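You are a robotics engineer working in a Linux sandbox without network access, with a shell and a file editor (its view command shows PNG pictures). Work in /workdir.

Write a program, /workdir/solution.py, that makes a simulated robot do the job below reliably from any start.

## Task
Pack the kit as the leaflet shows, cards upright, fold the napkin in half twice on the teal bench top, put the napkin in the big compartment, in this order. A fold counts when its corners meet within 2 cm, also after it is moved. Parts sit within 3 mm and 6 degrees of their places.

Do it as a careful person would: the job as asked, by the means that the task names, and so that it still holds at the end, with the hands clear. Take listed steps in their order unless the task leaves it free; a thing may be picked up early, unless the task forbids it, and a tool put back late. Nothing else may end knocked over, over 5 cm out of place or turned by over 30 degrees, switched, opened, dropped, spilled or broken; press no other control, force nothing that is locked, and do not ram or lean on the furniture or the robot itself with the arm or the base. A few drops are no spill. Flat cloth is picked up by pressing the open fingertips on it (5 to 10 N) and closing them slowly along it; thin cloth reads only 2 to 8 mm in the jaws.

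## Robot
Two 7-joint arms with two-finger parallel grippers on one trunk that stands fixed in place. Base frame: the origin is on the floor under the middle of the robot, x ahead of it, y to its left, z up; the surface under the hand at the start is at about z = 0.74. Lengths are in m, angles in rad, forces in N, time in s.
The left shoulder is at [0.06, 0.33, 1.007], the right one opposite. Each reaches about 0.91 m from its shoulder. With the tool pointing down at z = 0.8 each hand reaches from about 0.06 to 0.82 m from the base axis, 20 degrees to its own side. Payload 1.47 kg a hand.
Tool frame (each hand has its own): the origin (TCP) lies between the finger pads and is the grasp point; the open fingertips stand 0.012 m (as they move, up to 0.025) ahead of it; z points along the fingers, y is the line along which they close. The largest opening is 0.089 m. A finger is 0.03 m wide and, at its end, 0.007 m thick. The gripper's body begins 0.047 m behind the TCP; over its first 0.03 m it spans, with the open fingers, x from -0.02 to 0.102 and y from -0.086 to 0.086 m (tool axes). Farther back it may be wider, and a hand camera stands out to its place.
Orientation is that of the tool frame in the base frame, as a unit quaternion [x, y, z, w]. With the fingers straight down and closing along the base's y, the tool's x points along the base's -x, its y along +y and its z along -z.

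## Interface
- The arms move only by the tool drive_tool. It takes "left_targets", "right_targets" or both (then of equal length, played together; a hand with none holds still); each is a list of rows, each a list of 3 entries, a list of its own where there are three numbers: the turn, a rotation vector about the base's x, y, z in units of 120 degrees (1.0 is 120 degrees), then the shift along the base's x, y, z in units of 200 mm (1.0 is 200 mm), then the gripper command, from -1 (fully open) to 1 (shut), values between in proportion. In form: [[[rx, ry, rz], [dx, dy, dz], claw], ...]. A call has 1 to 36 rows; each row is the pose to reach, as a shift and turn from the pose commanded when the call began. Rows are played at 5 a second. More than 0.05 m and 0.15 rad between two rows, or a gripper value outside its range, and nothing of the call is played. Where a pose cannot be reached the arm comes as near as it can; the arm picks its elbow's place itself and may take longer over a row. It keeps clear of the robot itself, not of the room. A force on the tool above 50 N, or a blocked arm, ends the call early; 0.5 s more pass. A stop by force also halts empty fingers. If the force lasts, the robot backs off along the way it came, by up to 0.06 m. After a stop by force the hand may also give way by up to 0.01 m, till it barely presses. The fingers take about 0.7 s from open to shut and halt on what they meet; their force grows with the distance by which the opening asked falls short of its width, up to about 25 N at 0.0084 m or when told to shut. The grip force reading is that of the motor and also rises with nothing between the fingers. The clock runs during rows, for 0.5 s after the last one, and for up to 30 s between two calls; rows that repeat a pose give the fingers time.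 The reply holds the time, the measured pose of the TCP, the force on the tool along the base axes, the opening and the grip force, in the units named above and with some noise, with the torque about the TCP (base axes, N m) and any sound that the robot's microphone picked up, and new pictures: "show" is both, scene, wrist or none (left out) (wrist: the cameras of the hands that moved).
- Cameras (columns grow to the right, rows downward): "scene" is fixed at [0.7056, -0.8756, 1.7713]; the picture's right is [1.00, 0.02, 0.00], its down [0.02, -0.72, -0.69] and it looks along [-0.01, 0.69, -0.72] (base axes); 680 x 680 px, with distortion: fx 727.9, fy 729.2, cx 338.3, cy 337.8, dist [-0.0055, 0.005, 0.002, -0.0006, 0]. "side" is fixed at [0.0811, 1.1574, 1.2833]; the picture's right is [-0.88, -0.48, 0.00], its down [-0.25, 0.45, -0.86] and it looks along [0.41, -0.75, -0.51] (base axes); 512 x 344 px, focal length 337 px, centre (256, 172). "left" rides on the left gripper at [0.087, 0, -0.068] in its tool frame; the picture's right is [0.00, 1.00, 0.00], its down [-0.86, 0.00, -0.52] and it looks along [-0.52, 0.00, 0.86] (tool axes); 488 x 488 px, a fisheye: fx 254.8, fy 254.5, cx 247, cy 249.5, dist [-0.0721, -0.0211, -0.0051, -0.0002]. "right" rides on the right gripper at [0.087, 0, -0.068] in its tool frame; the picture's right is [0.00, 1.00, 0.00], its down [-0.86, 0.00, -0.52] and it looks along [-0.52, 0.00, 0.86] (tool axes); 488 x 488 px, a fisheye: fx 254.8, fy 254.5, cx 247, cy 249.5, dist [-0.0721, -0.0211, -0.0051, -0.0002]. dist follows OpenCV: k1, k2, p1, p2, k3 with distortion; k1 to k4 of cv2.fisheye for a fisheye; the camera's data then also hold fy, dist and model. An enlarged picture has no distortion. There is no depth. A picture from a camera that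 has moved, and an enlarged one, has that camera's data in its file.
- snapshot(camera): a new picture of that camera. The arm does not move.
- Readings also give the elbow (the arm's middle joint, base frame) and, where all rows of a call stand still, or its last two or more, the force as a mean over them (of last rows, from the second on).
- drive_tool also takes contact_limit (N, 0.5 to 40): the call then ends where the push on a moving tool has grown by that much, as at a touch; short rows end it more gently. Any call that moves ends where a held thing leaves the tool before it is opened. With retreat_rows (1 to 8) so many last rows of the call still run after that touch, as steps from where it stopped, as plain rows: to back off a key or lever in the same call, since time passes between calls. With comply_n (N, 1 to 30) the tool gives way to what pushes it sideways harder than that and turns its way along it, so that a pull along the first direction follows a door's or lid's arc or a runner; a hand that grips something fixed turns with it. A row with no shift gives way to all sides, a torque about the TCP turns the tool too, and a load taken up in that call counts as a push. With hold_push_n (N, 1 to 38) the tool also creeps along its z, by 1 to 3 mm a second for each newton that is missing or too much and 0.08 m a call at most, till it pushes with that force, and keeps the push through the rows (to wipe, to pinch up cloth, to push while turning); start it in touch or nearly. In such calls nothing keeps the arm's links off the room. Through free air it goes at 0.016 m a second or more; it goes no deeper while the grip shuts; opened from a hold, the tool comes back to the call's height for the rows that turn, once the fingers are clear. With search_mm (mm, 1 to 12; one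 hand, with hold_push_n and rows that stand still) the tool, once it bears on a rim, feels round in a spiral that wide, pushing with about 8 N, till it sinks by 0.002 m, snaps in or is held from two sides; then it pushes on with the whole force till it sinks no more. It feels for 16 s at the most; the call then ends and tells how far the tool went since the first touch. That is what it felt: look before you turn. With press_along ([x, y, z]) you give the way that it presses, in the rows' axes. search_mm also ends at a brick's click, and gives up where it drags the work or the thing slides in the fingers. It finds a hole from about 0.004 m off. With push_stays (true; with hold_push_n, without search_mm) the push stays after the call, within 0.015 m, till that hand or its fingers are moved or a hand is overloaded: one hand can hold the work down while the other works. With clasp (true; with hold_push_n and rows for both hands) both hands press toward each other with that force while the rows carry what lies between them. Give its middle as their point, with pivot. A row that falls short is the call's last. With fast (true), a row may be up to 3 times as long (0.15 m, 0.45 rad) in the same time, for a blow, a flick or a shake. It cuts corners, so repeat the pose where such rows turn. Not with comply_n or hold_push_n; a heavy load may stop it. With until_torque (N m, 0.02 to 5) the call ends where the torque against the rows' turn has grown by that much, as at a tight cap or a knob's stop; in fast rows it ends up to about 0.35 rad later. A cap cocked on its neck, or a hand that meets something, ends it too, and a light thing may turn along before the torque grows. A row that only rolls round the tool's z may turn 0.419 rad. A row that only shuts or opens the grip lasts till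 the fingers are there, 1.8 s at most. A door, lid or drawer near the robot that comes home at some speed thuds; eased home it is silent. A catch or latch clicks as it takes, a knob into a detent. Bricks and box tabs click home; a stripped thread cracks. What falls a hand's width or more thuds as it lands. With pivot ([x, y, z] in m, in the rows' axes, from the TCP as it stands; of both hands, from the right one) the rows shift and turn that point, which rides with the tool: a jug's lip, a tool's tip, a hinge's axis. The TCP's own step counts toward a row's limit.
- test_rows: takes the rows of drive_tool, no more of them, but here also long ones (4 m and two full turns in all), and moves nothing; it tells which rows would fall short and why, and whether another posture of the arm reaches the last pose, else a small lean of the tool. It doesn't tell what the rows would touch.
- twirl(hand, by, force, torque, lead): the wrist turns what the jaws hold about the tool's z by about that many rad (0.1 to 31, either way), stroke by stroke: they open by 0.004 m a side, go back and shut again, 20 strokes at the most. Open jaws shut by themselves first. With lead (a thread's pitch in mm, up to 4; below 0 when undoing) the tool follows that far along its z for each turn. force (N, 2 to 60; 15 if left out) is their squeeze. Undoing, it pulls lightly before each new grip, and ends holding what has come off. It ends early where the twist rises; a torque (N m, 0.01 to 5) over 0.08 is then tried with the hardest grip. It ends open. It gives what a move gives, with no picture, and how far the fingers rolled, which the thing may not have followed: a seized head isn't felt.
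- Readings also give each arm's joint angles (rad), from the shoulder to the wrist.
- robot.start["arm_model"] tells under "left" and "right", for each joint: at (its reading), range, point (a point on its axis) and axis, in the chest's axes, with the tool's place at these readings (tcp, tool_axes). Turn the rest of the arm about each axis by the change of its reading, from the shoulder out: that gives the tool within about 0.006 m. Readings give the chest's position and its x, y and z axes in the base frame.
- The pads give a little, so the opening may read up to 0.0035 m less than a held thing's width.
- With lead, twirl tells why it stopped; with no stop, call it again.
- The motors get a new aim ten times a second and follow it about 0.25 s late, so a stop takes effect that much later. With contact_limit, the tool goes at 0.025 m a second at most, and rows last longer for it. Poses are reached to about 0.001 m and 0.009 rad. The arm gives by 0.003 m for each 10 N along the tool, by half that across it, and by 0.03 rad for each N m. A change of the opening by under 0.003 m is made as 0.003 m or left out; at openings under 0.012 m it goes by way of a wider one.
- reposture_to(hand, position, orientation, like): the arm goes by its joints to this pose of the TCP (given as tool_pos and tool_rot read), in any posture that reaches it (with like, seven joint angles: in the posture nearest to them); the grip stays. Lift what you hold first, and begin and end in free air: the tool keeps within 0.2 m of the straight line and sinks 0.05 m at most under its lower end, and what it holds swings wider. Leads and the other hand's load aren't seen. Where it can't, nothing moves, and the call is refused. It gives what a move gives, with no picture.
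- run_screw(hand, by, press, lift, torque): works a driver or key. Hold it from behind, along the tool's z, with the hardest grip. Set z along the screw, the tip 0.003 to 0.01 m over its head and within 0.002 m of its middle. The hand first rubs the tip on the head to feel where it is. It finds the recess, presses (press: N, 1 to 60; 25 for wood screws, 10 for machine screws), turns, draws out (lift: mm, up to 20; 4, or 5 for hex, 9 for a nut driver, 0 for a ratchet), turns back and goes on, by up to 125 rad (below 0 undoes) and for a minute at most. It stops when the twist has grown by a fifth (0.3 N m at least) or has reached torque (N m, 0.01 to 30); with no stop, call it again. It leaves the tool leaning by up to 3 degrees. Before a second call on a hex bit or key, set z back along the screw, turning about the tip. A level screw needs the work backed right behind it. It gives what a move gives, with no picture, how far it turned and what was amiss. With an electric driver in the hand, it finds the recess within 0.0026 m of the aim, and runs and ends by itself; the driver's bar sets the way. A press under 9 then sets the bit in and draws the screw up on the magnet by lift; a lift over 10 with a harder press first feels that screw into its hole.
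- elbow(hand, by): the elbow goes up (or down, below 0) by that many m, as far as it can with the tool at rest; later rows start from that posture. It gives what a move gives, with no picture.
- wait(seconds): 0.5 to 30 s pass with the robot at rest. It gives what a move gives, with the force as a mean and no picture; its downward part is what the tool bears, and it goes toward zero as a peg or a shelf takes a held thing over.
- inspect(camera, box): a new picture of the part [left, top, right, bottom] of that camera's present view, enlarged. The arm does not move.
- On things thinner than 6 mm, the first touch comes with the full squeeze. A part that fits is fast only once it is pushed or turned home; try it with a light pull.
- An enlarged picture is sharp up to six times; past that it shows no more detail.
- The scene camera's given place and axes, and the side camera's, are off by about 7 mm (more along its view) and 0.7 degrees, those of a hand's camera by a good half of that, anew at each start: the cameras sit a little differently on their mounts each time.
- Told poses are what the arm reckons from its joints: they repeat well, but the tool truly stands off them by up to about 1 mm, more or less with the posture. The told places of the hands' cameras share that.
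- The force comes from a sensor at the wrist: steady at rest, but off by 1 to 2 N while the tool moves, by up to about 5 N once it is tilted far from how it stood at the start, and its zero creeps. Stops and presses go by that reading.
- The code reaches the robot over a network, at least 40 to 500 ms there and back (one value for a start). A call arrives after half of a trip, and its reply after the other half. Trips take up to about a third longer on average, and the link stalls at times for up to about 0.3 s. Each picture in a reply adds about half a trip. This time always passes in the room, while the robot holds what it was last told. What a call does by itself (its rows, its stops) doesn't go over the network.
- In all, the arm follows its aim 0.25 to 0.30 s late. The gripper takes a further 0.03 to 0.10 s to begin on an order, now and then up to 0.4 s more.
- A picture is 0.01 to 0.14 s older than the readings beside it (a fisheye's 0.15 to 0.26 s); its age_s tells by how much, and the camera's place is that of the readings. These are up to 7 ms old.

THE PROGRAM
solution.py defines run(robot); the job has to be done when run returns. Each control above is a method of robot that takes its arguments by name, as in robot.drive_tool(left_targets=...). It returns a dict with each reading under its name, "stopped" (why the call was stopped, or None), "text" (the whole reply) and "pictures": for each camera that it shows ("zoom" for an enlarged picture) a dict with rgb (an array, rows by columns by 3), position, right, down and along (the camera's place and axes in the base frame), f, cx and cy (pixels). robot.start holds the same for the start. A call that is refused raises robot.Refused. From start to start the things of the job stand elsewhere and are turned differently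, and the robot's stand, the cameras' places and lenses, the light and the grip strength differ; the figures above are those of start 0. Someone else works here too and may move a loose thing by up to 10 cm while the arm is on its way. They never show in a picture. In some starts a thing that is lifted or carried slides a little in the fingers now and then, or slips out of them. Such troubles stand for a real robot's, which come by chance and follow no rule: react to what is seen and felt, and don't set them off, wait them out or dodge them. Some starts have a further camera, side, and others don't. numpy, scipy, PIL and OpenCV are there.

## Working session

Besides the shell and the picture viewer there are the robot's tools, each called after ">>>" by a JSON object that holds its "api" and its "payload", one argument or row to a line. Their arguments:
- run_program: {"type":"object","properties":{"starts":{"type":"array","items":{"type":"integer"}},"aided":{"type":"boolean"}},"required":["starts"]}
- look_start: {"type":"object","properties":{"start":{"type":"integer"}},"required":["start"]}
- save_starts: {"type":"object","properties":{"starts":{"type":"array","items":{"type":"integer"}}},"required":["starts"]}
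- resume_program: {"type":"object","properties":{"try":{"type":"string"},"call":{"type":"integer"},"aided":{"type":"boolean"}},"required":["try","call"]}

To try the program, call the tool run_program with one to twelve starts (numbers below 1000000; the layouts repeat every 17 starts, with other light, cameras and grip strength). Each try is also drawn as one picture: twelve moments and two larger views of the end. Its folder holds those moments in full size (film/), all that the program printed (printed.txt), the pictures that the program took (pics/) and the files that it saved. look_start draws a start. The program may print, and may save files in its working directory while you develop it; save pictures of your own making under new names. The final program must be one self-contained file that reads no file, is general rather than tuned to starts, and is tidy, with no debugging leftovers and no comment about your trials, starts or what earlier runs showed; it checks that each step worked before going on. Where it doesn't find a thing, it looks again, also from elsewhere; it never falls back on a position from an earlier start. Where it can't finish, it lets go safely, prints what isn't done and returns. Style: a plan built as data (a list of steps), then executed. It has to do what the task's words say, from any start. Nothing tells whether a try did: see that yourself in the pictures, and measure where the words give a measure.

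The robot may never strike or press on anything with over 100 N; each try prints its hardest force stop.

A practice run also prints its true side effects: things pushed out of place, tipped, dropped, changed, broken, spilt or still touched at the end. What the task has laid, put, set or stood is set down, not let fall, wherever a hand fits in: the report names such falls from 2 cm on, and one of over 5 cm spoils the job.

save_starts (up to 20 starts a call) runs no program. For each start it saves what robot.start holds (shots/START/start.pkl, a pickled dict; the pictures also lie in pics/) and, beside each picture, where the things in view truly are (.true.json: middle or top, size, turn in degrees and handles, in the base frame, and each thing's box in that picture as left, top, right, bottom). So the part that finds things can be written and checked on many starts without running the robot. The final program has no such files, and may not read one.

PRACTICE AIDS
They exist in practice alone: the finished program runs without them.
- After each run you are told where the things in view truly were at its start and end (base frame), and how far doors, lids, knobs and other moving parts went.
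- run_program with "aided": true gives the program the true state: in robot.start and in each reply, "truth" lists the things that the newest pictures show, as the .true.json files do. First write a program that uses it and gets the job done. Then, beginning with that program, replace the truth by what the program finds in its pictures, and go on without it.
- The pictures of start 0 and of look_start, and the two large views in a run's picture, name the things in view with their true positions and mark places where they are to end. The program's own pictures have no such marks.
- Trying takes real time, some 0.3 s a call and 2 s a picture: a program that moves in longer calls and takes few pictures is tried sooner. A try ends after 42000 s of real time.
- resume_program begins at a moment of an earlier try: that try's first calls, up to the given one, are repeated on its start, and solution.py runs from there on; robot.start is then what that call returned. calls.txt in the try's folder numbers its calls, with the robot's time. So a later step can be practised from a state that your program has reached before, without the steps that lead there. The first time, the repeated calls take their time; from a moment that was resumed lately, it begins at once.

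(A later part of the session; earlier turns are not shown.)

```bash
cd /workdir && cat dev/p0_base.py dev/p1_hand.py
```

```text
from functools import cached_property

import cv2
import numpy as np
from scipy.spatial.transform import Rotation

HANDS = ('left', 'right')
BENCH = 0.74
MM = 0.001
UP = np.array([0.0, 0.0, 1.0])
EYE = np.array([0.087, 0.0, -0.068])      # the hand camera in the tool frame
GAZE = np.array([-0.516, 0.0, 0.857])     # its line of sight
OPEN = 0.0887
CRUISE = BENCH + 0.2                      # the TCP's least height on its way
rad = np.radians
norm = np.linalg.norm


class Trouble(Exception):
    """A step that cannot be finished."""


class Slipped(Trouble):
    """What was held has left the fingers."""


class Moved(Trouble):
    """A thing is no longer where it was seen."""


# ---------------------------------------------------------------- geometry

def turn(vector):
    return cv2.Rodrigues(np.array(vector, float))[0]


def turn_of(matrix):
    return Rotation.from_matrix(matrix).as_rotvec()


def wrap(angle, period=2 * np.pi):
    return (angle + period / 2) % period - period / 2


def heading(angle):
    return np.array([np.cos(angle), np.sin(angle), 0.0])


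def bearing(vector):
    return np.arctan2(vector[1], vector[0])


def unit(vectors):
    return vectors / (norm(vectors, axis=-1, keepdims=True) + 1e-12)


class Pose:
    """A place and an attitude; pose @ other chains two, pose(points) maps points."""

    def __init__(self, p=(0, 0, 0), R=np.eye(3)):
        self.p, self.R = np.array(p, float), np.array(R, float)

    def __matmul__(self, other):
        return Pose(self(other.p), self.R @ other.R)

    def __call__(self, points):
        return np.asarray(points, float) @ self.R.T + self.p

    def __add__(self, shift):
        return Pose(self.p + shift, self.R)

    def inv(self):
        return Pose(-self.p @ self.R, self.R.T)

    def nudged(self, x):
        """Shifted by x[:3] and turned by x[3:], both in its own axes."""
        return self @ Pose(x[:3], turn(x[3:6]))

    def at_height(self, z):
        return Pose([self.p[0], self.p[1], z], self.R)

    def toward(self, other, share):
        return Pose(self.p + share * (other.p - self.p), turn(share * turn_of(other.R @ self.R.T)) @ self.R)

    def gap(self, other):
        return norm(other.p - self.p), norm(turn_of(other.R @ self.R.T))

    @property
    def yaw(self):
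        return bearing(self.R[:, 0])


def upright(p, yaw=0.0):
    return Pose(p, turn([0, 0, yaw]))


def tool(p, yaw, tilt=0.0):
    """A tool pose: the camera stands out toward yaw, and the fingers lean that way by tilt."""
    return Pose(p, turn([0, 0, yaw]) @ turn([0, -tilt, 0]) @ np.diag([1.0, -1.0, -1.0]))


def viewpoint(target, yaw, tilt, distance):
    """The tool pose whose camera looks straight at the target."""
    R = tool(target, yaw, tilt).R
    return Pose(np.asarray(target) - R @ (GAZE * distance + EYE), R)


def overhead(target, yaw, height, tilt=0.17):
    """The tool pose whose camera stands straight over the target."""
    R = tool(target, yaw, tilt).R
    return Pose(np.asarray(target) + height * UP - R @ EYE, R)


def corners(low, high):
    return np.array([[x, y, z] for x in (low[0], high[0]) for y in (low[1], high[1]) for z in (low[2], high[2])])


# ---------------------------------------------------------------- cameras

class View:
    """A picture, its lens, and the poses of the camera and of the hand that took it."""

    def __init__(self, data, hand=None, tcp=None, width=OPEN):
        self.rgb = data['rgb']
        u, _, vt = np.linalg.svd(np.array([data['right'], data['down'], data['along']], float).T)
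        self.told = self.eye = Pose(data['position'], u @ vt)
        self.f = np.array([data['f'], data.get('fy', data['f'])])
        self.c = np.array([data['cx'], data['cy']]) - 0.5
        self.model, self.k = data.get('model'), data.get('dist')
        self.hand, self.tcp, self.width = hand, tcp, width

    def bend(self, angle):
        a2 = angle * angle
        return angle * (1 + a2 * (self.k[0] + a2 * (self.k[1] + a2 * (self.k[2] + a2 * self.k[3]))))

    def project(self, points, eye=None):
        eye = eye or self.eye
        local = (np.asarray(points, float) - eye.p) @ eye.R
        xy, z = local[..., :2], local[..., 2:]
        if self.model == 'fisheye':
            r = norm(xy, axis=-1, keepdims=True) + 1e-12
            return xy / r * self.bend(np.minimum(np.arctan2(r, z), 1.35)) * self.f + self.c
        return xy / np.maximum(z, 1e-4) * self.f + self.c

    def inside(self, pixels, margin=3):
        ok = (pixels.min(-1) > margin) & (pixels[..., 0] < self.rgb.shape[1] - 1 - margin)
        ok &= pixels[..., 1] < self.rgb.shape[0] - 1 - margin
        return ok & (norm(pixels - self.c, axis=-1) < 236 - margin) if self.model == 'fisheye' else ok


def sample(image, pixels):
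    """The image's values at an array of pixel positions."""
    flat = np.clip(pixels, -9, 9000).reshape(-1, 2).astype(np.float32)
    count = len(flat)
    flat = np.concatenate([flat, np.zeros((-count % 1024 or 1024, 2), np.float32)]).reshape(-1, 1024, 2)
    values = cv2.remap(image, flat, None, cv2.INTER_LINEAR)
    return values.reshape(-1, *image.shape[2:])[:count].reshape(*pixels.shape[:-1], *image.shape[2:])


# ---------------------------------------------------------------- arms

class Linkage:
    """The joints of one arm, to tell which poses it reaches and in which posture."""

    def __init__(self, model, chest):
        self.zero = np.array(model['at'])
        self.limits = np.array(model['range'])
        self.points = chest(model['point'])
        self.axes = unit(np.array(model['axis'])) @ chest.R.T
        self.tcp = chest @ Pose(model['tcp'], np.array(model['tool_axes']).T)
        self.shoulder = self.points[0]

    def forward(self, joints):
        """The tool's pose, and the points and axes of the joints."""
        R, p, points, axes = np.eye(3), np.zeros(3), [], []
        for point, axis, angle in zip(self.points, self.axes, joints - self.zero):
            points.append(R @ point + p)
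            axes.append(R @ axis)
            R = R @ turn(axis * angle)
            p = points[-1] - R @ point
        return Pose(p, R) @ self.tcp, np.array(points), np.array(axes)

    def spare(self, pose):
        """How much reach is left at this pose, with the wrist on the shoulder's side."""
        way = self.shoulder - pose([0, 0, -0.247])
        along = way @ pose.R[:, 2]
        return 0.649 - np.hypot(along, norm(way - along * pose.R[:, 2]) - 0.076)

    def azimuth(self, point):
        return bearing(np.asarray(point) - self.shoulder)

    def eased(self, pose, spare=0.015):
        """The pose, leaning about the fingertips away from the shoulder as far as the reach needs."""
        tips, leaning = pose([0, 0, 0.023]), pose
        axis = heading(self.azimuth(pose.p) - np.pi / 2)
        for angle in np.arange(0.01, 0.9, 0.01):
            if self.spare(leaning) >= spare:
                break
            leaning = Pose(tips, turn(angle * axis)) @ (pose + -tips)
        return leaning

    def swing(self, pose):
        """How far the hand is turned from pointing its camera away from the shoulder."""
        return wrap(pose.yaw - self.azimuth(pose.p))

    def posture(self, pose):
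        """Joint angles for the pose with the elbow up and the wrist unflipped, or None."""
        start = self.azimuth(pose.p)
        joints = np.array([start * self.axes[0, 2], 0.2, 0, 1.6, 0, 1.2, -self.swing(pose)])
        weights = np.array([1, 1, 0.6, 1, 0.6, 1, 1.5])
        for step in range(70):
            now, points, axes = self.forward(joints)
            error = np.concatenate([pose.p - now.p, 0.3 * turn_of(pose.R @ now.R.T)])
            if step > 35 and norm(error) < 1e-4:
                inside = (joints > self.limits[:, 0] + 0.12) & (joints < self.limits[:, 1] - 0.12)
                return joints if inside.all() else None
            J = np.vstack([np.cross(axes, now.p - points).T, 0.3 * axes.T]) * weights
            inverse = J.T @ np.linalg.inv(J @ J.T + 2e-4 * np.eye(6))
            wish = -0.3 * joints * [0, 0, 1, 0, 1, 0, 0] * (step < 35)
            change = weights * (inverse @ (error - J @ wish) + wish)
            joints = joints + change * min(1, 0.3 / (abs(change).max() + 1e-9))
        return None


def claw_for(width):
    return float(np.clip(1 - 2 * width / 0.0893, -1, 1))


def easing(count):
    shares = np.arange(1, count + 1) / count
    return shares - 0.2 * np.sin(2 * np.pi * shares) / (2 * np.pi)


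def between(start, goals, pace, arm=0.2):
    """Poses from start through the goals, at most pace apart, easing in and out of each leg."""
    poses = []
    for goal in goals:
        length, angle = start.gap(goal)
        count = int(np.ceil(1.2 * max(length / pace, angle / min(0.14, pace / arm), 1e-6)))
        poses += [start.toward(goal, share) for share in easing(count)]
        start = goal
    return poses


def row(start, pose, claw):
    return [(turn_of(pose.R @ start.R.T) / rad(120)).tolist(), ((pose.p - start.p) / 0.2).tolist(), float(claw)]


class Hand:
    """One arm with its gripper and camera."""

    def __init__(self, rig, name):
        start = rig.robot.start
        self.rig, self.robot, self.name = rig, rig.robot, name
        chest = Pose(start['chest position'], np.array(start['chest axes']).T)
        self.arm = Linkage(start['arm_model'][name], chest)
        self.side = 1 if name == 'left' else -1
        self.rest = tool([0.4, 0.6 * self.side, 1.05], 0.6 * self.side, 0.1)
        self.claw = -1.0
        self.lens = View(start['pictures'][name])
        self.mount = self.pose.inv() @ self.lens.told
        self.fix = np.zeros(6)

    def read(self, what):
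        return np.array(self.rig.reading[f'{self.name}_{what}'])

    @property
    def pose(self):
        return Pose(self.read('tool_pos'), Rotation.from_quat(self.read('tool_rot')).as_matrix())

    @property
    def width(self):
        return float(self.read('gripper_width'))

    def play(self, poses, claws=None, **options):
        return self.rig.play({self: poses}, {self: claws} if claws is not None else {}, **options)

    def move(self, *goals, pace=0.045, hold=0, **options):
        return self.play(between(self.pose, goals, pace) + [goals[-1]] * hold, **options)

    def route(self, goal, height=CRUISE):
        """Three stations to the goal: up clear of the bench, half way round, and over the goal."""
        first, last = (pose.at_height(max(pose.p[2], height)) for pose in (self.pose, goal))
        half = first.toward(last, 0.5)
        swings = self.arm.swing(first), self.arm.swing(last)
        if abs(swings[0] - swings[1]) > 2:
            half = tool(half.p, self.arm.azimuth(half.p) + np.mean(swings))
        return [self.arm.eased(pose) for pose in (first, half, last)]

    def travel(self, stations, pace=0.045):
        """Goes through the stations in short legs, and undoes any twist that the upper arm gathers on the way."""
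        for station in stations:
            start = self.pose
            count = int(start.gap(station)[0] / 0.22) + 1
            for k in range(count):
                pose = self.arm.eased(start.toward(station, (k + 1) / count))
                stopped = self.move(pose, pace=pace)
                if self.wound and 'left the tool' not in (stopped or ''):
                    stopped = self.unwind(pose)
                if stopped and 'out of reach' not in stopped:
                    return stopped
        return stopped

    def go(self, goal, hold=0):
        """Takes the empty hand to the goal over the tops of things."""
        self.travel(self.route(goal))
        return self.move(goal, hold=hold)

    @property
    def wound(self):
        joints = self.read('joint angles')
        return abs(joints[2]) > (1.0 if joints[1] < 0.3 else 1.6) or abs(joints[4]) > 2.1

    def unwind(self, goal):
        """Rises, takes a plain posture well over the goal, and comes down on it."""
        high = self.arm.eased(goal.at_height(max(goal.p[2], BENCH + 0.27)))
        self.move(self.arm.eased(self.pose.at_height(high.p[2])))
        before = self.read('joint angles')
        ok = self.reposture(high)
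        say(' UNWIND', self.name, ok, np.degrees(before).round(), np.degrees(self.read('joint angles')).round())
        return self.move(high, goal)

    def grip(self, width):
        """Sets the opening; a width of 0 squeezes with the full force."""
        return self.rig.grip([self], width)

    def reposture(self, pose):
        joints = self.arm.posture(pose)
        if joints is None:
            return False
        try:
            self.rig.note(self.robot.reposture_to(
                hand=self.name, position=pose.p.tolist(), like=joints.tolist(),
                orientation=Rotation.from_matrix(pose.R).as_quat().tolist()))
        except self.robot.Refused:
            return False
        return True

    def park(self):
        if self.pose.gap(self.rest)[0] > 0.02:
            self.go(self.rest)

    def look(self, points=None, pad=5):
        """A new picture from this hand: the whole fisheye, or enlarged round the points."""
        if points is None:
            data = self.rig.note(self.robot.snapshot(camera=self.name))['pictures'][self.name]
        else:
            pixels = self.lens.project(points, (self.pose @ self.mount).nudged(self.fix))
            middle = np.clip((pixels.min(0) + pixels.max(0)) / 2, 60, 428)
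            half = np.clip(np.ptp(pixels, axis=0).max() / 2 + pad, 30, 150)
            box = np.clip([middle - half, middle + half], 0, 488).ravel().astype(int).tolist()
            data = self.rig.note(self.robot.inspect(camera=self.name, box=box))['pictures']['zoom']
        view = View(data, self, None, self.width)
        view.tcp = view.told @ self.mount.inv()
        view.eye = view.told.nudged(self.fix)
        return view


class Rig:
    """The robot with its latest readings."""

    def __init__(self, robot):
        self.robot, self.reading = robot, dict(robot.start)
        self.left, self.right = self.hands = [Hand(self, name) for name in HANDS]

    def other(self, hand):
        return self.left if hand is self.right else self.right

    def note(self, reply):
        self.reading.update(reply)
        return reply

    def play(self, paths, claws, **options):
        """Drives each hand through its poses, one a row; tells why that ended early, if it did."""
        starts = {hand: hand.pose for hand in paths}
        steps = {hand: [(starts[hand], hand.claw)] for hand in paths}
        for k, poses in enumerate(zip(*paths.values())):
            gaps = np.array([steps[hand][-1][0].gap(pose) for hand, pose in zip(paths, poses)])
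            count = int((gaps / [0.049, 0.147]).max()) + 1
            for hand, pose in zip(paths, poses):
                last, claw = steps[hand][-1][0], claws[hand][k] if hand in claws else hand.claw
                steps[hand] += [(last.toward(pose, (j + 1) / count), claw) for j in range(count)]
        for first in range(1, max(map(len, steps.values())), 36):
            rows = {}
            for hand in paths:
                part = steps[hand][first:first + 36]
                rows[hand.name + '_targets'] = [row(starts[hand], pose, claw) for pose, claw in part]
                starts[hand], hand.claw = part[-1]
            reply = self.note(self.robot.drive_tool(**rows, **options))
            short = [str(value) for key, value in reply.items() if 'out of reach' in key]
            if reply['stopped'] or short:
                return reply['stopped'] or 'out of reach: ' + short[0]
        return None

    def move(self, goals, pace=0.045, hold=0, **options):
        """Moves the hands together, each through its own list of goals."""
        paths = {hand: [hand.pose] for hand in goals}
        for leg in zip(*goals.values()):
            count = max(len(between(paths[hand][-1], [goal], pace)) for hand, goal in zip(goals, leg))
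            for hand, goal in zip(goals, leg):
                paths[hand] += [paths[hand][-1].toward(goal, share) for share in easing(count)]
        return self.play({hand: path[1:] + path[-1:] * hold for hand, path in paths.items()}, {}, **options)

    def go(self, goals, hold=0):
        """Takes the hands to their goals over the tops of things."""
        return self.move({hand: hand.route(goal) + [goal] for hand, goal in goals.items()}, hold=hold)

    def grip(self, hands, width, rows=2):
        return self.play({hand: [hand.pose] * rows for hand in hands}, {hand: [claw_for(width)] * rows for hand in hands})

    def carry(self, grips, frames):
        """Takes the hands along with a moving frame, in which grips gives their poses."""
        return self.play({hand: [hand.arm.eased(frame @ grip) for frame in frames] for hand, grip in grips.items()}, {})

    def wake(self):
        for hand in self.hands:
            hand.reposture(hand.rest)

    def withdraw(self):
        """Sets down whatever the hands still hold, lets go of it, and parks them."""
        holding = [hand for hand in self.hands if hand.claw > 0.95 and hand.width > 0.001]
        if holding:
            drop = min(hand.pose.p[2] for hand in holding) - BENCH - 0.03
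            self.move({hand: [hand.pose + -max(drop, 0.001) * UP] for hand in holding}, pace=0.006, contact_limit=4)
        for hand in holding:
            hand.grip(min(hand.width + 0.012, OPEN))
        for hand in self.hands:
            hand.park()
```

```bash
cd /workdir && cat dev/p2_edges.py dev/p3_kit.py
```

```text
# ---------------------------------------------------------------- fitting outlines to pictures

def edge(a, b, outward, sign=0, step=0.004):
    """Rows of point, tangent, outward direction and sign (+1: brighter outward, 0: either)."""
    a, b = np.array(a, float), np.array(b, float)
    count = max(2, int(norm(b - a) / step))
    points = a + (b - a) * ((np.arange(count) + 0.5) / count)[:, None]
    return np.hstack([points, np.tile([*unit(b - a), *outward, sign], (count, 1))])


def ring(centre, radius, sign=0, count=28):
    angles = (np.arange(count) + 0.3) * 2 * np.pi / count
    out = np.stack([np.cos(angles), np.sin(angles), 0 * angles], 1)
    return np.hstack([centre + radius * out, np.cross(UP, out), out, np.full((count, 1), sign)])


def gripper_mask(view):
    """The pixels that the hand's own fingers and body may cover."""
    half = view.width / 2
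    tip = fingertip(view.width) + 0.0015
    lumps = [corners([-0.04, -0.05, -0.09], [0.022, 0.05, -0.042])]
    for side in (-1, 1):
        lumps += [corners([-0.0165, half - 0.001, tip - 0.04], [0.0165, half + 0.0082, tip]) * [1, side, 1],
                  corners([-0.012, half, tip - 0.05], [0.012, half + 0.014, tip - 0.018]) * [1, side, 1],
                  corners([-0.02, half - 0.002, -0.06], [0.02, half + 0.03, tip - 0.036]) * [1, side, 1]]
    return cover(view, [view.tcp(lump) for lump in lumps])


def fingertip(width):
    """How far the fingertips stand ahead of the TCP."""
    return np.sqrt(0.055 ** 2 - (width / 2 - 0.01) ** 2) - 0.031


def tips_at(point, yaw, tilt, width):
    """The tool pose that has the fingertips just on this point."""
    pose = tool(point, yaw, tilt)
    return pose + (0.015 * abs(np.sin(tilt)) * UP - fingertip(width) * pose.R[:, 2])


def cover(view, lumps, mask=None):
    """Marks the pixels covered by convex lumps, each given by its corners."""
    mask = np.zeros(view.rgb.shape[:2], np.uint8) if mask is None else mask
    for lump in lumps:
        lump = np.vstack([lump, (lump + np.roll(lump, 1, 0)) / 2, (lump + np.roll(lump, 2, 0)) / 2])
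        ahead = (lump - view.eye.p) @ view.eye.R[:, 2] > 0.01
        if ahead.sum() > 2:
            pixels = np.clip(view.project(lump[ahead]), -4000, 4000)
            cv2.fillConvexPoly(mask, cv2.convexHull(pixels.round().astype(np.int32)), 1)
    return mask


def across(view, rows, eye, mask):
    """The rows of an outline that can be seen, with their pixels, normals and pixels per metre."""
    pixels = view.project(rows[:, :3], eye)
    along = unit(view.project(rows[:, :3] + 1e-4 * rows[:, 3:6], eye) - pixels)
    normals = along[:, ::-1] * [-1, 1]
    outward = ((view.project(rows[:, :3] + 1e-4 * rows[:, 6:9], eye) - pixels) * normals).sum(1)
    normals *= np.where(outward < 0, -1, 1)[:, None]
    seen = view.inside(pixels, 5) & (sample(mask, pixels) == 0) & ((rows[:, :3] - eye.p) @ eye.R[:, 2] > 0.02)
    scale = view.f[0] / np.median(norm(rows[:, :3] - eye.p, axis=1)) if len(rows) else 1.0
    return rows[seen], pixels[seen], normals[seen], scale


def contrast(change, signs):
    """The strength of an edge from the change of colour over it."""
    either = norm(change, axis=-1) / np.sqrt(3)
    return np.where(signs == 0, either, signs * change.mean(-1))


def trace(view, rows, eye, mask, reach):
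    """Looks for the picture's edge within reach (m) of each point of the outline."""
    rows, pixels, normals, scale = across(view, rows, eye, mask)
    reach = max(reach * scale, 2.5)
    step = max(0.5, reach / 16)
    image = cv2.GaussianBlur(view.rgb.astype(np.float32), (0, 0), max(0.7, step))
    offsets = np.arange(-int(reach / step) - 2, int(reach / step) + 3) * step
    line = pixels[:, None] + normals[:, None] * offsets[:, None]
    sideways = 1.5 * normals[:, None, ::-1] * [-1, 1]
    colours = sum(sample(image, line + k * sideways) for k in (-1, 0, 1)) / 3
    change = (colours[:, 3:] - colours[:, :-3]) * 120 / (colours[:, 3:] + colours[:, :-3] + 60).mean(-1, keepdims=True)
    strength = contrast(change, rows[:, 9:10])
    offsets = (offsets[3:] + offsets[:-3]) / 2
    peaks = strength[:, 1:-1] * (strength[:, 1:-1] >= np.maximum(strength[:, :-2], strength[:, 2:]))
    best = (np.sqrt(np.maximum(peaks, 0)) * np.exp(-(offsets[1:-1] / reach) ** 2)).argmax(1) + 1
    a, b, c = (strength[np.arange(len(best)), best + k] for k in (-1, 0, 1))
    shift = offsets[best] + step * np.clip((a - c) / np.minimum(2 * (a - 2 * b + c), -1e-6), -1, 1)
    weight = np.clip((b - 2.5) / 5, 0, 1) * (b >= np.maximum(a, c))
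    return rows[:, :3], pixels + normals * shift[:, None], normals, weight, scale


def fit(terms, spread, reaches, start=None):
    """Finds the small changes x that lay outlines onto the edges in pictures.

    A term is (view, mask, outline, eye): eye(x) is the camera's pose in the outline's frame, and
    outline(eye) the rows to look for. spread tells how far each entry of x may be from zero.
    Returns x, the share of the outlines that was met, and how many points were in view.
    """
    spread = np.array(spread, float)
    x = np.zeros(len(spread)) if start is None else np.array(start, float)
    for reach in reaches:
        marks = [trace(view, outline(eye(x)), eye(x), mask, reach) for view, mask, outline, eye in terms]
        weights = np.concatenate([mark[3] for mark in marks])
        scales = np.concatenate([np.full(len(mark[3]), mark[4]) for mark in marks])
        if len(weights) < 8:
            return x, 0.0, len(weights)

        def misses(x):
            return np.concatenate([((view.project(mark[0], eye(x)) - mark[1]) * mark[2]).sum(1)
                                   for (view, _, _, eye), mark in zip(terms, marks)])

        miss = misses(x)
        J = np.stack([(misses(x + 1e-5 * e) - miss) / 1e-5 for e in np.eye(len(x))], 1)
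        change = np.zeros(len(x))
        for softness in (1, 0.5, 0.25, 0.25):
            w = weights / (1 + ((miss + J @ change) / np.maximum(0.6, softness * reach * scales)) ** 2) ** 2
            change = -np.linalg.solve(J.T @ (J * w[:, None]) + np.diag(spread ** -2), J.T @ (w * miss) + x / spread ** 2)
        x = x + change
    met = (weights > 0.2) & (abs(miss + J @ change) < np.maximum(1.0, 0.0005 * scales))
    return x, met.mean(), len(met)


# ---------------------------------------------------------------- colours

def tones(view):
    """Each pixel's redness, blueness and brightness in logarithms, relative to the bench top."""
    logs = np.log(cv2.GaussianBlur(view.rgb.astype(np.float32), (0, 0), 0.7) + 10)
    tone = np.dstack([logs[..., 0] - logs[..., 1], logs[..., 2] - logs[..., 1], logs.mean(2)])
    spots = tone[::4, ::4].reshape(-1, 3)
    teal = spots[(spots[:, 0] < -0.2) & (spots[:, 1] > -0.22)]
    return tone - (np.median(teal, 0) if len(teal) > 50 else np.median(spots, 0))


def likeness(tone, colour):
    """From 0 to 1, how well the tones agree with a colour given as ranges."""
    low, high = np.array(colour).T
    return np.exp(-((np.maximum(0, np.maximum(low - tone, tone - high)) / [0.07, 0.07, 0.14]) ** 2).sum(-1))


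class Chart:
    """What several views show over a part of the bench, as maps at chosen heights."""

    def __init__(self, views, low, high, cell=0.003):
        self.cell = cell
        xs, ys = (np.arange(low[k], high[k], cell) for k in (0, 1))
        self.grid = np.stack([*np.meshgrid(xs, ys, indexing='ij'), np.full((len(xs), len(ys)), BENCH)], -1)
        self.views = [(view, tones(view), gripper_mask(view)) for view in views]
        self.layers = {}

    def seen(self, height):
        """For each view, the tones of the cells at this height and which cells it shows."""
        if height not in self.layers:
            self.layers[height] = []
            for view, tone, mask in self.views:
                pixels = view.project(self.grid + height * UP)
                seen = view.inside(pixels) & (sample(mask, pixels) == 0)
                self.layers[height].append((sample(tone, pixels), seen))
        return self.layers[height]

    def layer(self, height, colour):
        """How much the views agree that each cell at this height has the colour."""
        votes = sum(likeness(tone, colour) * seen for tone, seen in self.seen(height))
        count = sum(seen for _, seen in self.seen(height))
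        return ((votes / np.maximum(count, 1.15)) ** 2).astype(np.float32)

    def stencil(self, size, yaw):
        """Averages over a disc (one size) or rectangle (two), less a band round it."""
        reach = int((norm(size) / 2 + 0.02) / self.cell)
        spots = np.stack(np.meshgrid(*[np.arange(-reach, reach + 1) * self.cell] * 2, indexing='ij'), -1)
        if len(size) == 1:
            beyond = norm(spots, axis=-1) - size[0] / 2
        else:
            beyond = (abs(spots @ turn([0, 0, yaw])[:2, :2]) - np.array(size) / 2).max(-1)
        inner = np.clip(0.5 - beyond / self.cell, 0, 1)
        band = (beyond > 0.003) & (beyond < 0.013)
        return (inner / inner.sum() - band / band.sum()).astype(np.float32)

    def guesses(self, patches, count, allowed=None):
        """The likeliest poses of a thing with these patches (height, colour, size), with their scores."""
        yaws = [0.0] if len(patches[0][2]) == 1 else rad(np.arange(-90, 90, 3))
        maps = [self.layer(height, colour) for height, colour, _ in patches]
        scores = np.array([sum(cv2.filter2D(layer, -1, self.stencil(patch[2], yaw), borderType=cv2.BORDER_CONSTANT)
                               for layer, patch in zip(maps, patches)) / len(maps) for yaw in yaws])
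        best = scores.max(0) * (1 if allowed is None else allowed)
        found = []
        for _ in range(count):
            cell = np.unravel_index(best.argmax(), best.shape)
            found.append((upright(self.grid[cell], yaws[scores[:, cell[0], cell[1]].argmax()]), float(best[cell])))
            best[norm(self.grid - self.grid[cell], axis=-1) < 0.02] = -1
        return found


# ---------------------------------------------------------------- the kit

# Colours as ranges of redness, blueness and brightness relative to the bench top.
GREEN = ((0.0, 0.2), (-0.8, -0.38), (-0.1, 0.7))
YELLOW = ((0.38, 0.55), (-1.1, -0.55), (0.2, 0.8))
RED = ((0.85, 1.5), (-0.42, -0.12), (-0.35, 0.3))
BLACK = ((0.28, 0.4), (-0.05, 0.03), (-0.95, -0.25))
WHITE = ((0.22, 0.34), (-0.03, 0.04), (0.7, 1.1))
IVORY = ((0.27, 0.37), (-0.14, -0.07), (0.0, 0.9))
WOOD = ((0.4, 0.53), (-0.3, -0.19), (-0.15, 0.7))
GOLD = ((0.42, 0.58), (-0.92, -0.62), (-0.55, 0.35))
AMBER = ((0.56, 0.9), (-0.6, -0.14), (-0.8, 0.05))
FOREST = ((-0.16, 0.08), (-0.23, -0.14), (-0.95, 0.1))
PAPER = ((0.22, 0.37), (-0.14, 0.04), (0.0, 1.1))
WALNUT = ((0.4, 0.56), (-0.18, -0.07), (-0.8, -0.15))

# The box's frame: x runs toward the holes, y to the left, and z starts on the bench.
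FLOOR, TRAY, RIM, LEDGE = 0.006, 0.0222, 0.036, 0.0175
BACK_ROW, FRONT_ROW, PITCH = 0.1442, 0.0883, 0.053
HOLES = ([(BACK_ROW, (1.5 - k) * PITCH, r) for k, r in enumerate((0.021, 0.021, 0.019, 0.0175))]
         + [(FRONT_ROW, (1.5 - k) * PITCH, 0.016) for k in range(4)])
SLOT_LINE = -0.1729
SLOTS = ((0.0359, 0.0916, 0.004), (-0.0577, 0.0495, 0.005))     # middle, length, width
GUIDE_LINE = 0.0555
BAY = np.array([-0.055, 0.0, FLOOR])                            # the middle of the big compartment
RACK = 0.016                                                    # the height of the cards' racks on the bench
BOX_PATCHES = [(0.03, WOOD, (0.346, 0.236))]


def box_rows():
    far, near, half, wall = 0.18, -0.1656, 0.11775, 0.0075
    rows = [ring([x, y, TRAY], r, 1) for x, y, r in HOLES]
    for x, out in ((far, 1), (near, -1)):
        rows += [edge([x, -0.114, RIM], [x, 0.114, RIM], [out, 0, 0], -1, 0.006),
                 edge([x - out * wall, -0.105, RIM], [x - out * wall, 0.105, RIM], [-out, 0, 0], -1, 0.006)]
    for out in (-1, 1):
        rows += [edge([near + 0.004, out * half, z], [far - 0.004, out * half, z], [0, out, 0], sign, 0.006)
                 for z, sign in ((RIM, -1), (0, 0))]
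        for y, length, width in SLOTS:
            x, end = SLOT_LINE + out * width / 2, y + out * length / 2
            rows += [edge([x, y - length / 2 + 0.002, LEDGE], [x, y + length / 2 - 0.002, LEDGE], [out, 0, 0], 1, 0.003),
                     edge([SLOT_LINE - 0.001, end, LEDGE], [SLOT_LINE + 0.001, end, LEDGE], [0, out, 0], 1, 0.0006)]
    return np.vstack(rows)


BOX_ROWS = box_rows()


def box_outline(eye):
    """The box's edges that stand out from this place: its silhouette, holes and slots."""
    points, sight = BOX_ROWS[:, :3], eye.p - BOX_ROWS[:, :3]
    at_rim = points + sight * ((RIM - points[:, 2]) / sight[:, 2])[:, None]
    facing = (sight * BOX_ROWS[:, 6:9]).sum(1)
    rim = (points[:, 2] == RIM) & (facing < -0.005 * (BOX_ROWS[:, 7] == 0))
    foot = (points[:, 2] == 0) & (facing >= 0)
    hole = (points[:, 2] == TRAY) & (at_rim[:, 0] < 0.170) & (abs(at_rim[:, 1]) < 0.108)
    slot = (points[:, 2] == LEDGE) & (at_rim[:, 0] < -0.1675)
    return BOX_ROWS[rim | foot | hole | slot]


def finger_rows(width):
    """The edges of the fingers against the background, in the tool frame."""
    half, tip = width / 2, 0.0187
    rows = []
    for s in (-1, 1):
        rows += [edge([0.015, s * (half + 0.007), tip - 0.014], [0.015, s * (half + 0.007), tip - 0.001], [0, s, 0], 1, 0.0006),
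                 edge([0.015, s * (half + 0.0026), tip], [0.015, s * (half + 0.0064), tip], [0, 0, 1], 1, 0.0002)]
    return np.vstack(rows)


def flat(x):
    """A change of (x, y, yaw) as a nudge of a pose."""
    return [x[0], x[1], 0, 0, 0, x[2]]


def find_box(view, last=None):
    """The box's pose from one wide picture, or None; the search also starts from where it was last seen."""
    best, mask = (0.45, None), gripper_mask(view)
    blobs = Chart([view], (0.2, -0.55), (1.0, 0.45), 0.005).guesses(BOX_PATCHES, 2)
    guesses = [pose.nudged(flat([0, 0, yaw])).nudged(flat([-0.007, 0, 0])) for pose, _ in blobs for yaw in (0, np.pi)]
    for guess in guesses + [last] * bool(last):
        term = (view, mask, box_outline, lambda x: guess.nudged(flat(x)).inv() @ view.eye.nudged(x[3:]))
        x, met, count = fit([term], [0.01, 0.01, 0.05] + [0.003] * 6, (0.012, 0.008, 0.005, 0.003))
        if met > best[0] and count > 150:
            best = (met, guess.nudged(flat(x)))
    return best[1]


def solve_mount(views, finger_view, box):
    """The camera's offset from its told place, the box's pose, and how well both outlines were met."""
    def box_eye(k, view):
        return lambda x: box.nudged([*x[6:9], 0, 0, x[9]]).inv() @ view.told.nudged(x[:6] + x[10 + 6 * k:16 + 6 * k])

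    spread = [0.005] * 3 + [0.007] * 3 + [0.01, 0.01, 0.0005, 0.03] + ([0.0003] * 3 + [0.0004] * 3) * len(views)
    terms = [(view, gripper_mask(view), box_outline, box_eye(k, view)) for k, view in enumerate(views)]
    x, _, _ = fit(terms, spread, (0.009, 0.007, 0.005, 0.003, 0.002))
    rows, clear = finger_rows(finger_view.width), np.zeros(finger_view.rgb.shape[:2], np.uint8)
    mount = finger_view.tcp.inv() @ finger_view.told
    terms.append((finger_view, clear, lambda eye: rows, lambda x: mount.nudged(x[:6])))
    x, met, _ = fit(terms, spread, (0.003, 0.002, 0.0015, 0.001), x)
    fingers_met = fit([(finger_view, clear, lambda eye: rows, lambda _: mount.nudged(x[:6]))], [1], [0.001])[1]
    return x[:6], box.nudged([*x[6:8], 0, 0, 0, x[9]]), min(met, fingers_met)
```

```bash
cd /workdir && cat dev/p4_parts.py dev/p5_plan.py
```

```text
# ---------------------------------------------------------------- the parts

class Part:
    """A part of the kit. Its frame starts under its foot, and seat is that frame's place in the box.

    The patches (height, colour, size) tell how it looks from above. The fingers reach down to one of
    the heights in depths, each with its cost. It sinks by socket into its seat, the last of that by
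    drop on its own where the fingers cannot follow.
    """

    def __init__(self, name, seat, socket, depths, patches, drop=0.0):
        self.name, self.seat, self.socket, self.patches = name, seat, socket, patches
        self.depths, self.drop = depths, drop
        self.pose, self.packed = None, False

    def grips(self):
        """The ways to hold it: (the tool's pose in its frame, the width held, how awkward that is)."""
        for depth, shallow in self.depths.items():
            for yaw, width, awkward in self.holds(depth):
                for tilt in rad(np.arange(0, 56, 5)):
                    corner = np.array([0.023 * np.sin(tilt) - 0.015 * np.cos(tilt), 0, -0.023 * np.cos(tilt) - 0.015 * np.sin(tilt)])
                    pose = upright(depth * UP, yaw) @ tool([-max(corner[0], 0), 0, -corner[2]], 0, tilt)
                    yield pose, width, awkward + shallow + ((tilt - rad(22)) / rad(20)) ** 2


class Round(Part):
    """A container, given by its profile (r, z in mm) and the heights at which its colour changes."""

    rest, turns, sole = 0.0, rad(np.arange(0, 360, 10)), np.zeros((1, 3))

    def __init__(self, name, hole, profile, bands, depths, patches, drop=0.0):
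        super().__init__(name, Pose([*HOLES[hole][:2], FLOOR]), TRAY - FLOOR, depths, patches, drop)
        self.r, self.z = np.array(profile, float).T * MM
        self.bands, self.height = np.array(bands) * MM, self.z[-1]
        levels = np.union1d(self.z, np.arange(0.01, self.height, 0.01))
        self.cloud = np.vstack([ring(z * UP, self.radius(z), count=16)[:, :3] for z in levels])

    def radius(self, z):
        return np.interp(z, self.z, self.r, -1, -1)

    def holds(self, depth):
        return [(0.0, 2 * self.radius(np.linspace(depth, self.height, 40)).max(), 0)]

    def outline(self, eye, sunk=0.0):
        """The rings and flank lines that stand out from this place."""
        levels = np.concatenate([self.z, self.bands])
        slopes = np.diff(self.r) / np.diff(self.z)
        below, above = (np.array([1e3, *slopes, -1e3])[np.searchsorted(self.z, levels + step)] for step in (-1e-6, 1e-6))
        rows = []
        for k, z in enumerate(levels):
            circle = ring(z * UP, self.radius(z), count=40)
            sight = eye.p - circle[:, :3]
            low, high = ((sight * circle[:, 6:9]).sum(1) > slope * sight[:, 2] for slope in (below[k], above[k]))
            rows.append(circle[low | high if k >= len(self.z) else (low != high) & (below[k] > above[k])])
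        for k, slope in enumerate(slopes):
            share = (self.r[k] + slope * (eye.p[2] - self.z[k])) / (norm(eye.p[:2]) + 1e-9)
            for side in (-1, 1) if abs(share) < 0.9 else ():
                out = heading(bearing(eye.p) + side * np.arccos(share))
                rows.append(edge(*[self.r[j] * out + self.z[j] * UP for j in (k, k + 1)], out, step=0.0025))
        rows = np.vstack(rows)
        rays = rows[:, None, :3] + unit(eye.p - rows[:, None, :3]) * np.arange(0.002, 0.11, 0.003)[:, None]
        return rows[(norm(rays[..., :2], axis=-1) > self.radius(rays[..., 2]) - 0.0003).all(1) & (rows[:, 2] >= sunk)]


class Flat(Part):
    """A card or board that stands in a rack, with its x along its length."""

    rest, turns = 0.004, (0.0, np.pi)

    def __init__(self, name, place, size, mouth, depths, patches):
        super().__init__(name, upright(place, np.pi / 2), mouth - place[2], depths, patches)
        self.length, self.thickness, self.height = np.array(size) * MM
        self.sole = np.array([[-0.5, 0, 0], [0.5, 0, 0]]) * self.length
        self.cloud = np.array([[x, y * self.thickness / 2, z] for y in (-1, 1)
                               for x in np.linspace(-0.5, 0.5, size[0] // 6) * self.length
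                               for z in np.linspace(0, self.height, 5)])

    def holds(self, depth):
        by_faces = [(yaw, self.thickness, 0) for yaw in (0, np.pi)]
        return by_faces + [(yaw, self.length, 1) for yaw in (-np.pi / 2, np.pi / 2) if self.length < 0.07]

    def outline(self, eye, sunk=0.0):
        """The edges between the faces that are seen from this place and those that are not."""
        half = np.array([self.length, self.thickness, self.height - sunk]) / 2
        middle, rows = (sunk + half[2]) * UP, []
        for axes in (np.roll(np.eye(3), k, 0) for k in range(3)):
            for one, other in (axes[1:] * [[a], [b]] for a in (-1, 1) for b in (-1, 1)):
                centre = middle + half * (one + other)
                if ((eye.p - centre) @ one > 0) != ((eye.p - centre) @ other > 0):
                    reach = half * axes[0] - 0.0005 * axes[0]
                    rows.append(edge(centre - reach, centre + reach, unit(one + other), step=np.clip(norm(reach) / 15, 0.0003, 0.004)))
        return np.vstack(rows)


def kit():
    """The parts in the leaflet's order."""
    def jar(name, hole, colour):
        return Round(name, hole, [(15, 0), (15, 48), (13, 53), (14.4, 54.5), (14.4, 65), (13.6, 66)], [29, 39.6],
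                     {0.033: 0, 0.042: 1}, [(0.065, colour, [0.029])])

    return [
        Flat('divider', (GUIDE_LINE, 0, FLOOR), (218, 6, 46), RIM, {0.02: 0},
             [(height, FOREST, [0.218, 0.008]) for height in (0.03, 0.046)]),
        Round('garlic bulb', 0, [(15, 0), (18, 5.5), (19.3, 9), (19.5, 19.5), (17, 27.5), (10, 36), (4, 42), (3, 52)], [],
              {0.011: 0, 0.016: 4}, [(0.022, IVORY, [0.037])], drop=0.0105),
        Round('salt pot', 1, [(20, 0), (20, 56.5), (19, 58)], [25, 41.8, 50], {0.026: 0, 0.034: 1}, [(0.057, WHITE, [0.04])]),
        Round('vinegar bottle', 2, [(18, 0), (18, 66), (14, 77), (8.2, 85), (7.7, 96), (9, 97), (9, 107)], [29, 55],
              {0.088: 0}, [(0.105, GOLD, [0.018]), (0.072, AMBER, [0.034])]),
        Round('tamper', 3, [(16.5, 0), (16.5, 31.5), (9, 42), (8.4, 69), (11, 83), (6, 90)], [],
              {0.062: 0}, [(0.084, WOOD, [0.021]), (0.025, WOOD, [0.033])]),
        jar('dill jar', 4, GREEN), jar('mustard jar', 5, YELLOW), jar('chilli jar', 6, RED), jar('peppercorn jar', 7, BLACK),
        Flat('gift card', (SLOT_LINE, SLOTS[0][0], 0.004), (90, 3, 58), RACK, {0.035: 0},
             [(height, PAPER, [0.09, 0.006]) for height in (0.03, 0.055)]),
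        Flat('price ticket', (SLOT_LINE, SLOTS[1][0], 0.004), (48, 4, 50), RACK, {0.0345: 0},
             [(0.015, WALNUT, [0.06, 0.032]), (0.048, BLACK, [0.048, 0.006])])]


def locate(part, views, pose, reaches, others=(), sunk=None, lean=0.0):
    """Lays the outline of a standing part onto the pictures; gives its pose and the share that was met."""
    sunk = sunk or (RACK - part.rest if part.rest else 0.0)
    terms = []
    for view in views:
        nearer = [other.pose(other.cloud) for other in others if norm(other.pose.p - view.eye.p) < norm(pose.p - view.eye.p)]
        terms.append((view, cover(view, nearer, gripper_mask(view)), lambda eye: part.outline(eye, sunk),
                      lambda x, view=view: pose.nudged(x).inv() @ view.eye))
    x, met, count = fit(terms, np.array([0.01, 0.01, 0, lean, 0, 0.1 if part.rest else 0]) + 1e-6, reaches)
    return pose.nudged(x), met * (count > 12)


def locate_near(part, views, pose, reaches, others=(), lean=0.0):
    """The same, tried again from starts that are turned and shifted."""
    best = locate(part, views, pose, reaches, others, lean=lean)
    for step in np.array([[0, 0, 0.1], [0, 0.004, 0], [0.005, 0, 0]])[0 if part.rest else 1:]:
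        middle = best[0]
        for k in (-1, 1, -2, 2, -3, 3):
            if best[1] < (0.98 if part.rest else 0.8):
                found = locate(part, views, middle.nudged(flat(k * step)), reaches, others, lean=lean)
                best = found if found[1] > best[1] + 0.02 else best
    return best


def spot_parts(parts, views, box):
    """Finds the parts on the bench: by their colours first, then by their outlines. Gives those not found."""
    chart = Chart(views, (0.2, box.p[1] - 0.56), (1.02, box.p[1] + 0.12))
    x, y, _ = np.moveaxis(box.inv()(chart.grid), -1, 0)
    beside = (abs(x) > 0.19) | (abs(y) > 0.13)
    guesses = []
    for part in parts:
        for pose, colour in chart.guesses(part.patches, 3, beside):
            if colour > 0.1:
                pose, met = locate(part, views, pose + part.rest * UP, (0.005, 0.003, 0.002))
                guesses.append((colour + met, met, part, pose))
    missing, taken = list(parts), []
    for score, met, part, pose in sorted(guesses, key=lambda guess: -guess[0]):
        if part in missing and met > 0.35 and all(norm(pose.p - other) > 0.025 for other in taken):
            part.pose = locate_near(part, views, pose, (0.004, 0.003, 0.002))[0]
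            missing.remove(part)
            taken.append(pose.p)
    spot_parts.guesses = guesses
    return missing


# ---------------------------------------------------------------- choosing a grasp

def box_cloud():
    """Points on the box's walls and guide posts."""
    lines = []
    for x0, x1, y, z in ((-0.166, 0.18, 0.118, RIM), (-0.1578, 0.1722, 0.11, RIM), (-0.1578, 0.1722, 0.11, 0.028)):
        loop = np.array([[x0, -y, z], [x1, -y, z], [x1, y, z], [x0, y, z]])
        lines += [edge(a, b, UP)[:, :3] for a, b in zip(loop, np.roll(loop, 1, 0))]
    return np.vstack(lines + [corners([0.047, -0.1045, RIM], [0.064, 0.1045, RIM])])


BOX_CLOUD = box_cloud()


class Room:
    """What a hand has to keep clear of: the bench, the box and points on the things about."""

    def __init__(self, box, points):
        self.box, self.points = box, points

    def near(self, pose):
        return Room(self.box, self.points[norm(self.points - pose.p, axis=1) < 0.22])

    def ground(self, points):
        """The height of the bench, the box's floor or its tray under each point."""
        x, y, _ = np.moveaxis(self.box.inv()(points), -1, 0)
        return BENCH + ((abs(x - 0.007) < 0.17) & (abs(y) < 0.115)) * np.where(x > GUIDE_LINE + 0.003, TRAY, FLOOR)

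    def gaps(self, pose, width, opening):
        """How far a hand is from the things and from the ground, while its fingers move between two widths."""
        inner, outer, tip = width / 2, opening / 2, max(fingertip(width), fingertip(opening))
        low, high = np.array([[[-0.015, inner, tip - 0.04], [0.015, outer + 0.007, tip]],
                              [[-0.009, inner, tip - 0.05], [0.009, outer + 0.015, tip - 0.01]],
                              [[-0.018, inner, -0.06], [0.018, outer + 0.04, tip - 0.037]],
                              [[-0.02, 0, -0.077], [0.102, 0.05, -0.047]],
                              [[-0.045, 0, -0.3], [0.11, 0.075, -0.077]]]).transpose(1, 0, 2)
        local = pose.inv()(self.points)[:, None]
        local[..., 1] = abs(local[..., 1])
        hull = pose(np.where(corners([0, 0, 0], [1, 1, 1])[:, None], high, low * [1, 0, 1] - high * [0, 1, 0]).reshape(-1, 3))
        return (norm(np.maximum(0, np.maximum(low - local, local - high)), axis=-1).min(initial=1.0),
                (hull[:, 2] - self.ground(hull)).min())


class Stance:
    """One way for a hand to stand at a part, with its cost."""

    def __init__(self, hand, pose, grip, width, play, room):
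        self.hand, self.pose, self.tool, self.width = hand, pose, pose @ grip, width
        self.opening = max(width + 2 * play, 0.013)
        self.cost = np.inf
        swing, spare = hand.arm.swing(self.tool), hand.arm.spare(self.tool + 0.06 * UP)
        if abs(swing) < rad(115) and spare > 0.008:
            gap, above = room.gaps(self.tool, width, self.opening)
            if gap > 0.4 * play and above > 0:
                self.cost = (swing / rad(50)) ** 2 + 8 * max(0, 1 - gap / (2 * play)) ** 2 + 4 * max(0, 1 - spare / 0.03) ** 2

    @cached_property
    def strain(self):
        """The further cost of a posture with the wrist nearly straight, or folded close to the trunk."""
        joints = self.hand.arm.posture(self.tool)
        if joints is None or self.tool([0, 0, -0.25])[0] < 0.2:
            return np.inf
        return 30 * max(0, 0.3 - joints[5]) + 8 * max(0, joints[3] - 2.3)


def choose(hands, part, goal, room):
    """The best pair of stances, with one grip, to take the part where it is and to set it at the goal."""
    def stances(hand, pose, grip, width, play):
        near = room.near(pose)
        every = [Stance(hand, pose @ upright(0 * UP, yaw), grip, width, play, near) for yaw in part.turns]
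        return sorted((stance for stance in every if stance.cost < np.inf), key=lambda stance: stance.cost)[:8]

    options = []
    for hand in hands:
        for grip, width, awkward in part.grips():
            takes = stances(hand, part.pose, grip, width, 0.004)
            sets = stances(hand, goal, grip, width, 0.0018) if takes else []
            options += [(awkward + take.cost + put.cost + (hand.side > 0), take, put) for take in takes for put in sets]
    best, least = None, np.inf
    for cost, take, put in sorted(options, key=lambda option: option[0]):
        if cost < least and cost + take.strain < least and cost + take.strain + put.strain < least:
            best, least = (take, put), cost + take.strain + put.strain
    choose.cost = least
    return best
```

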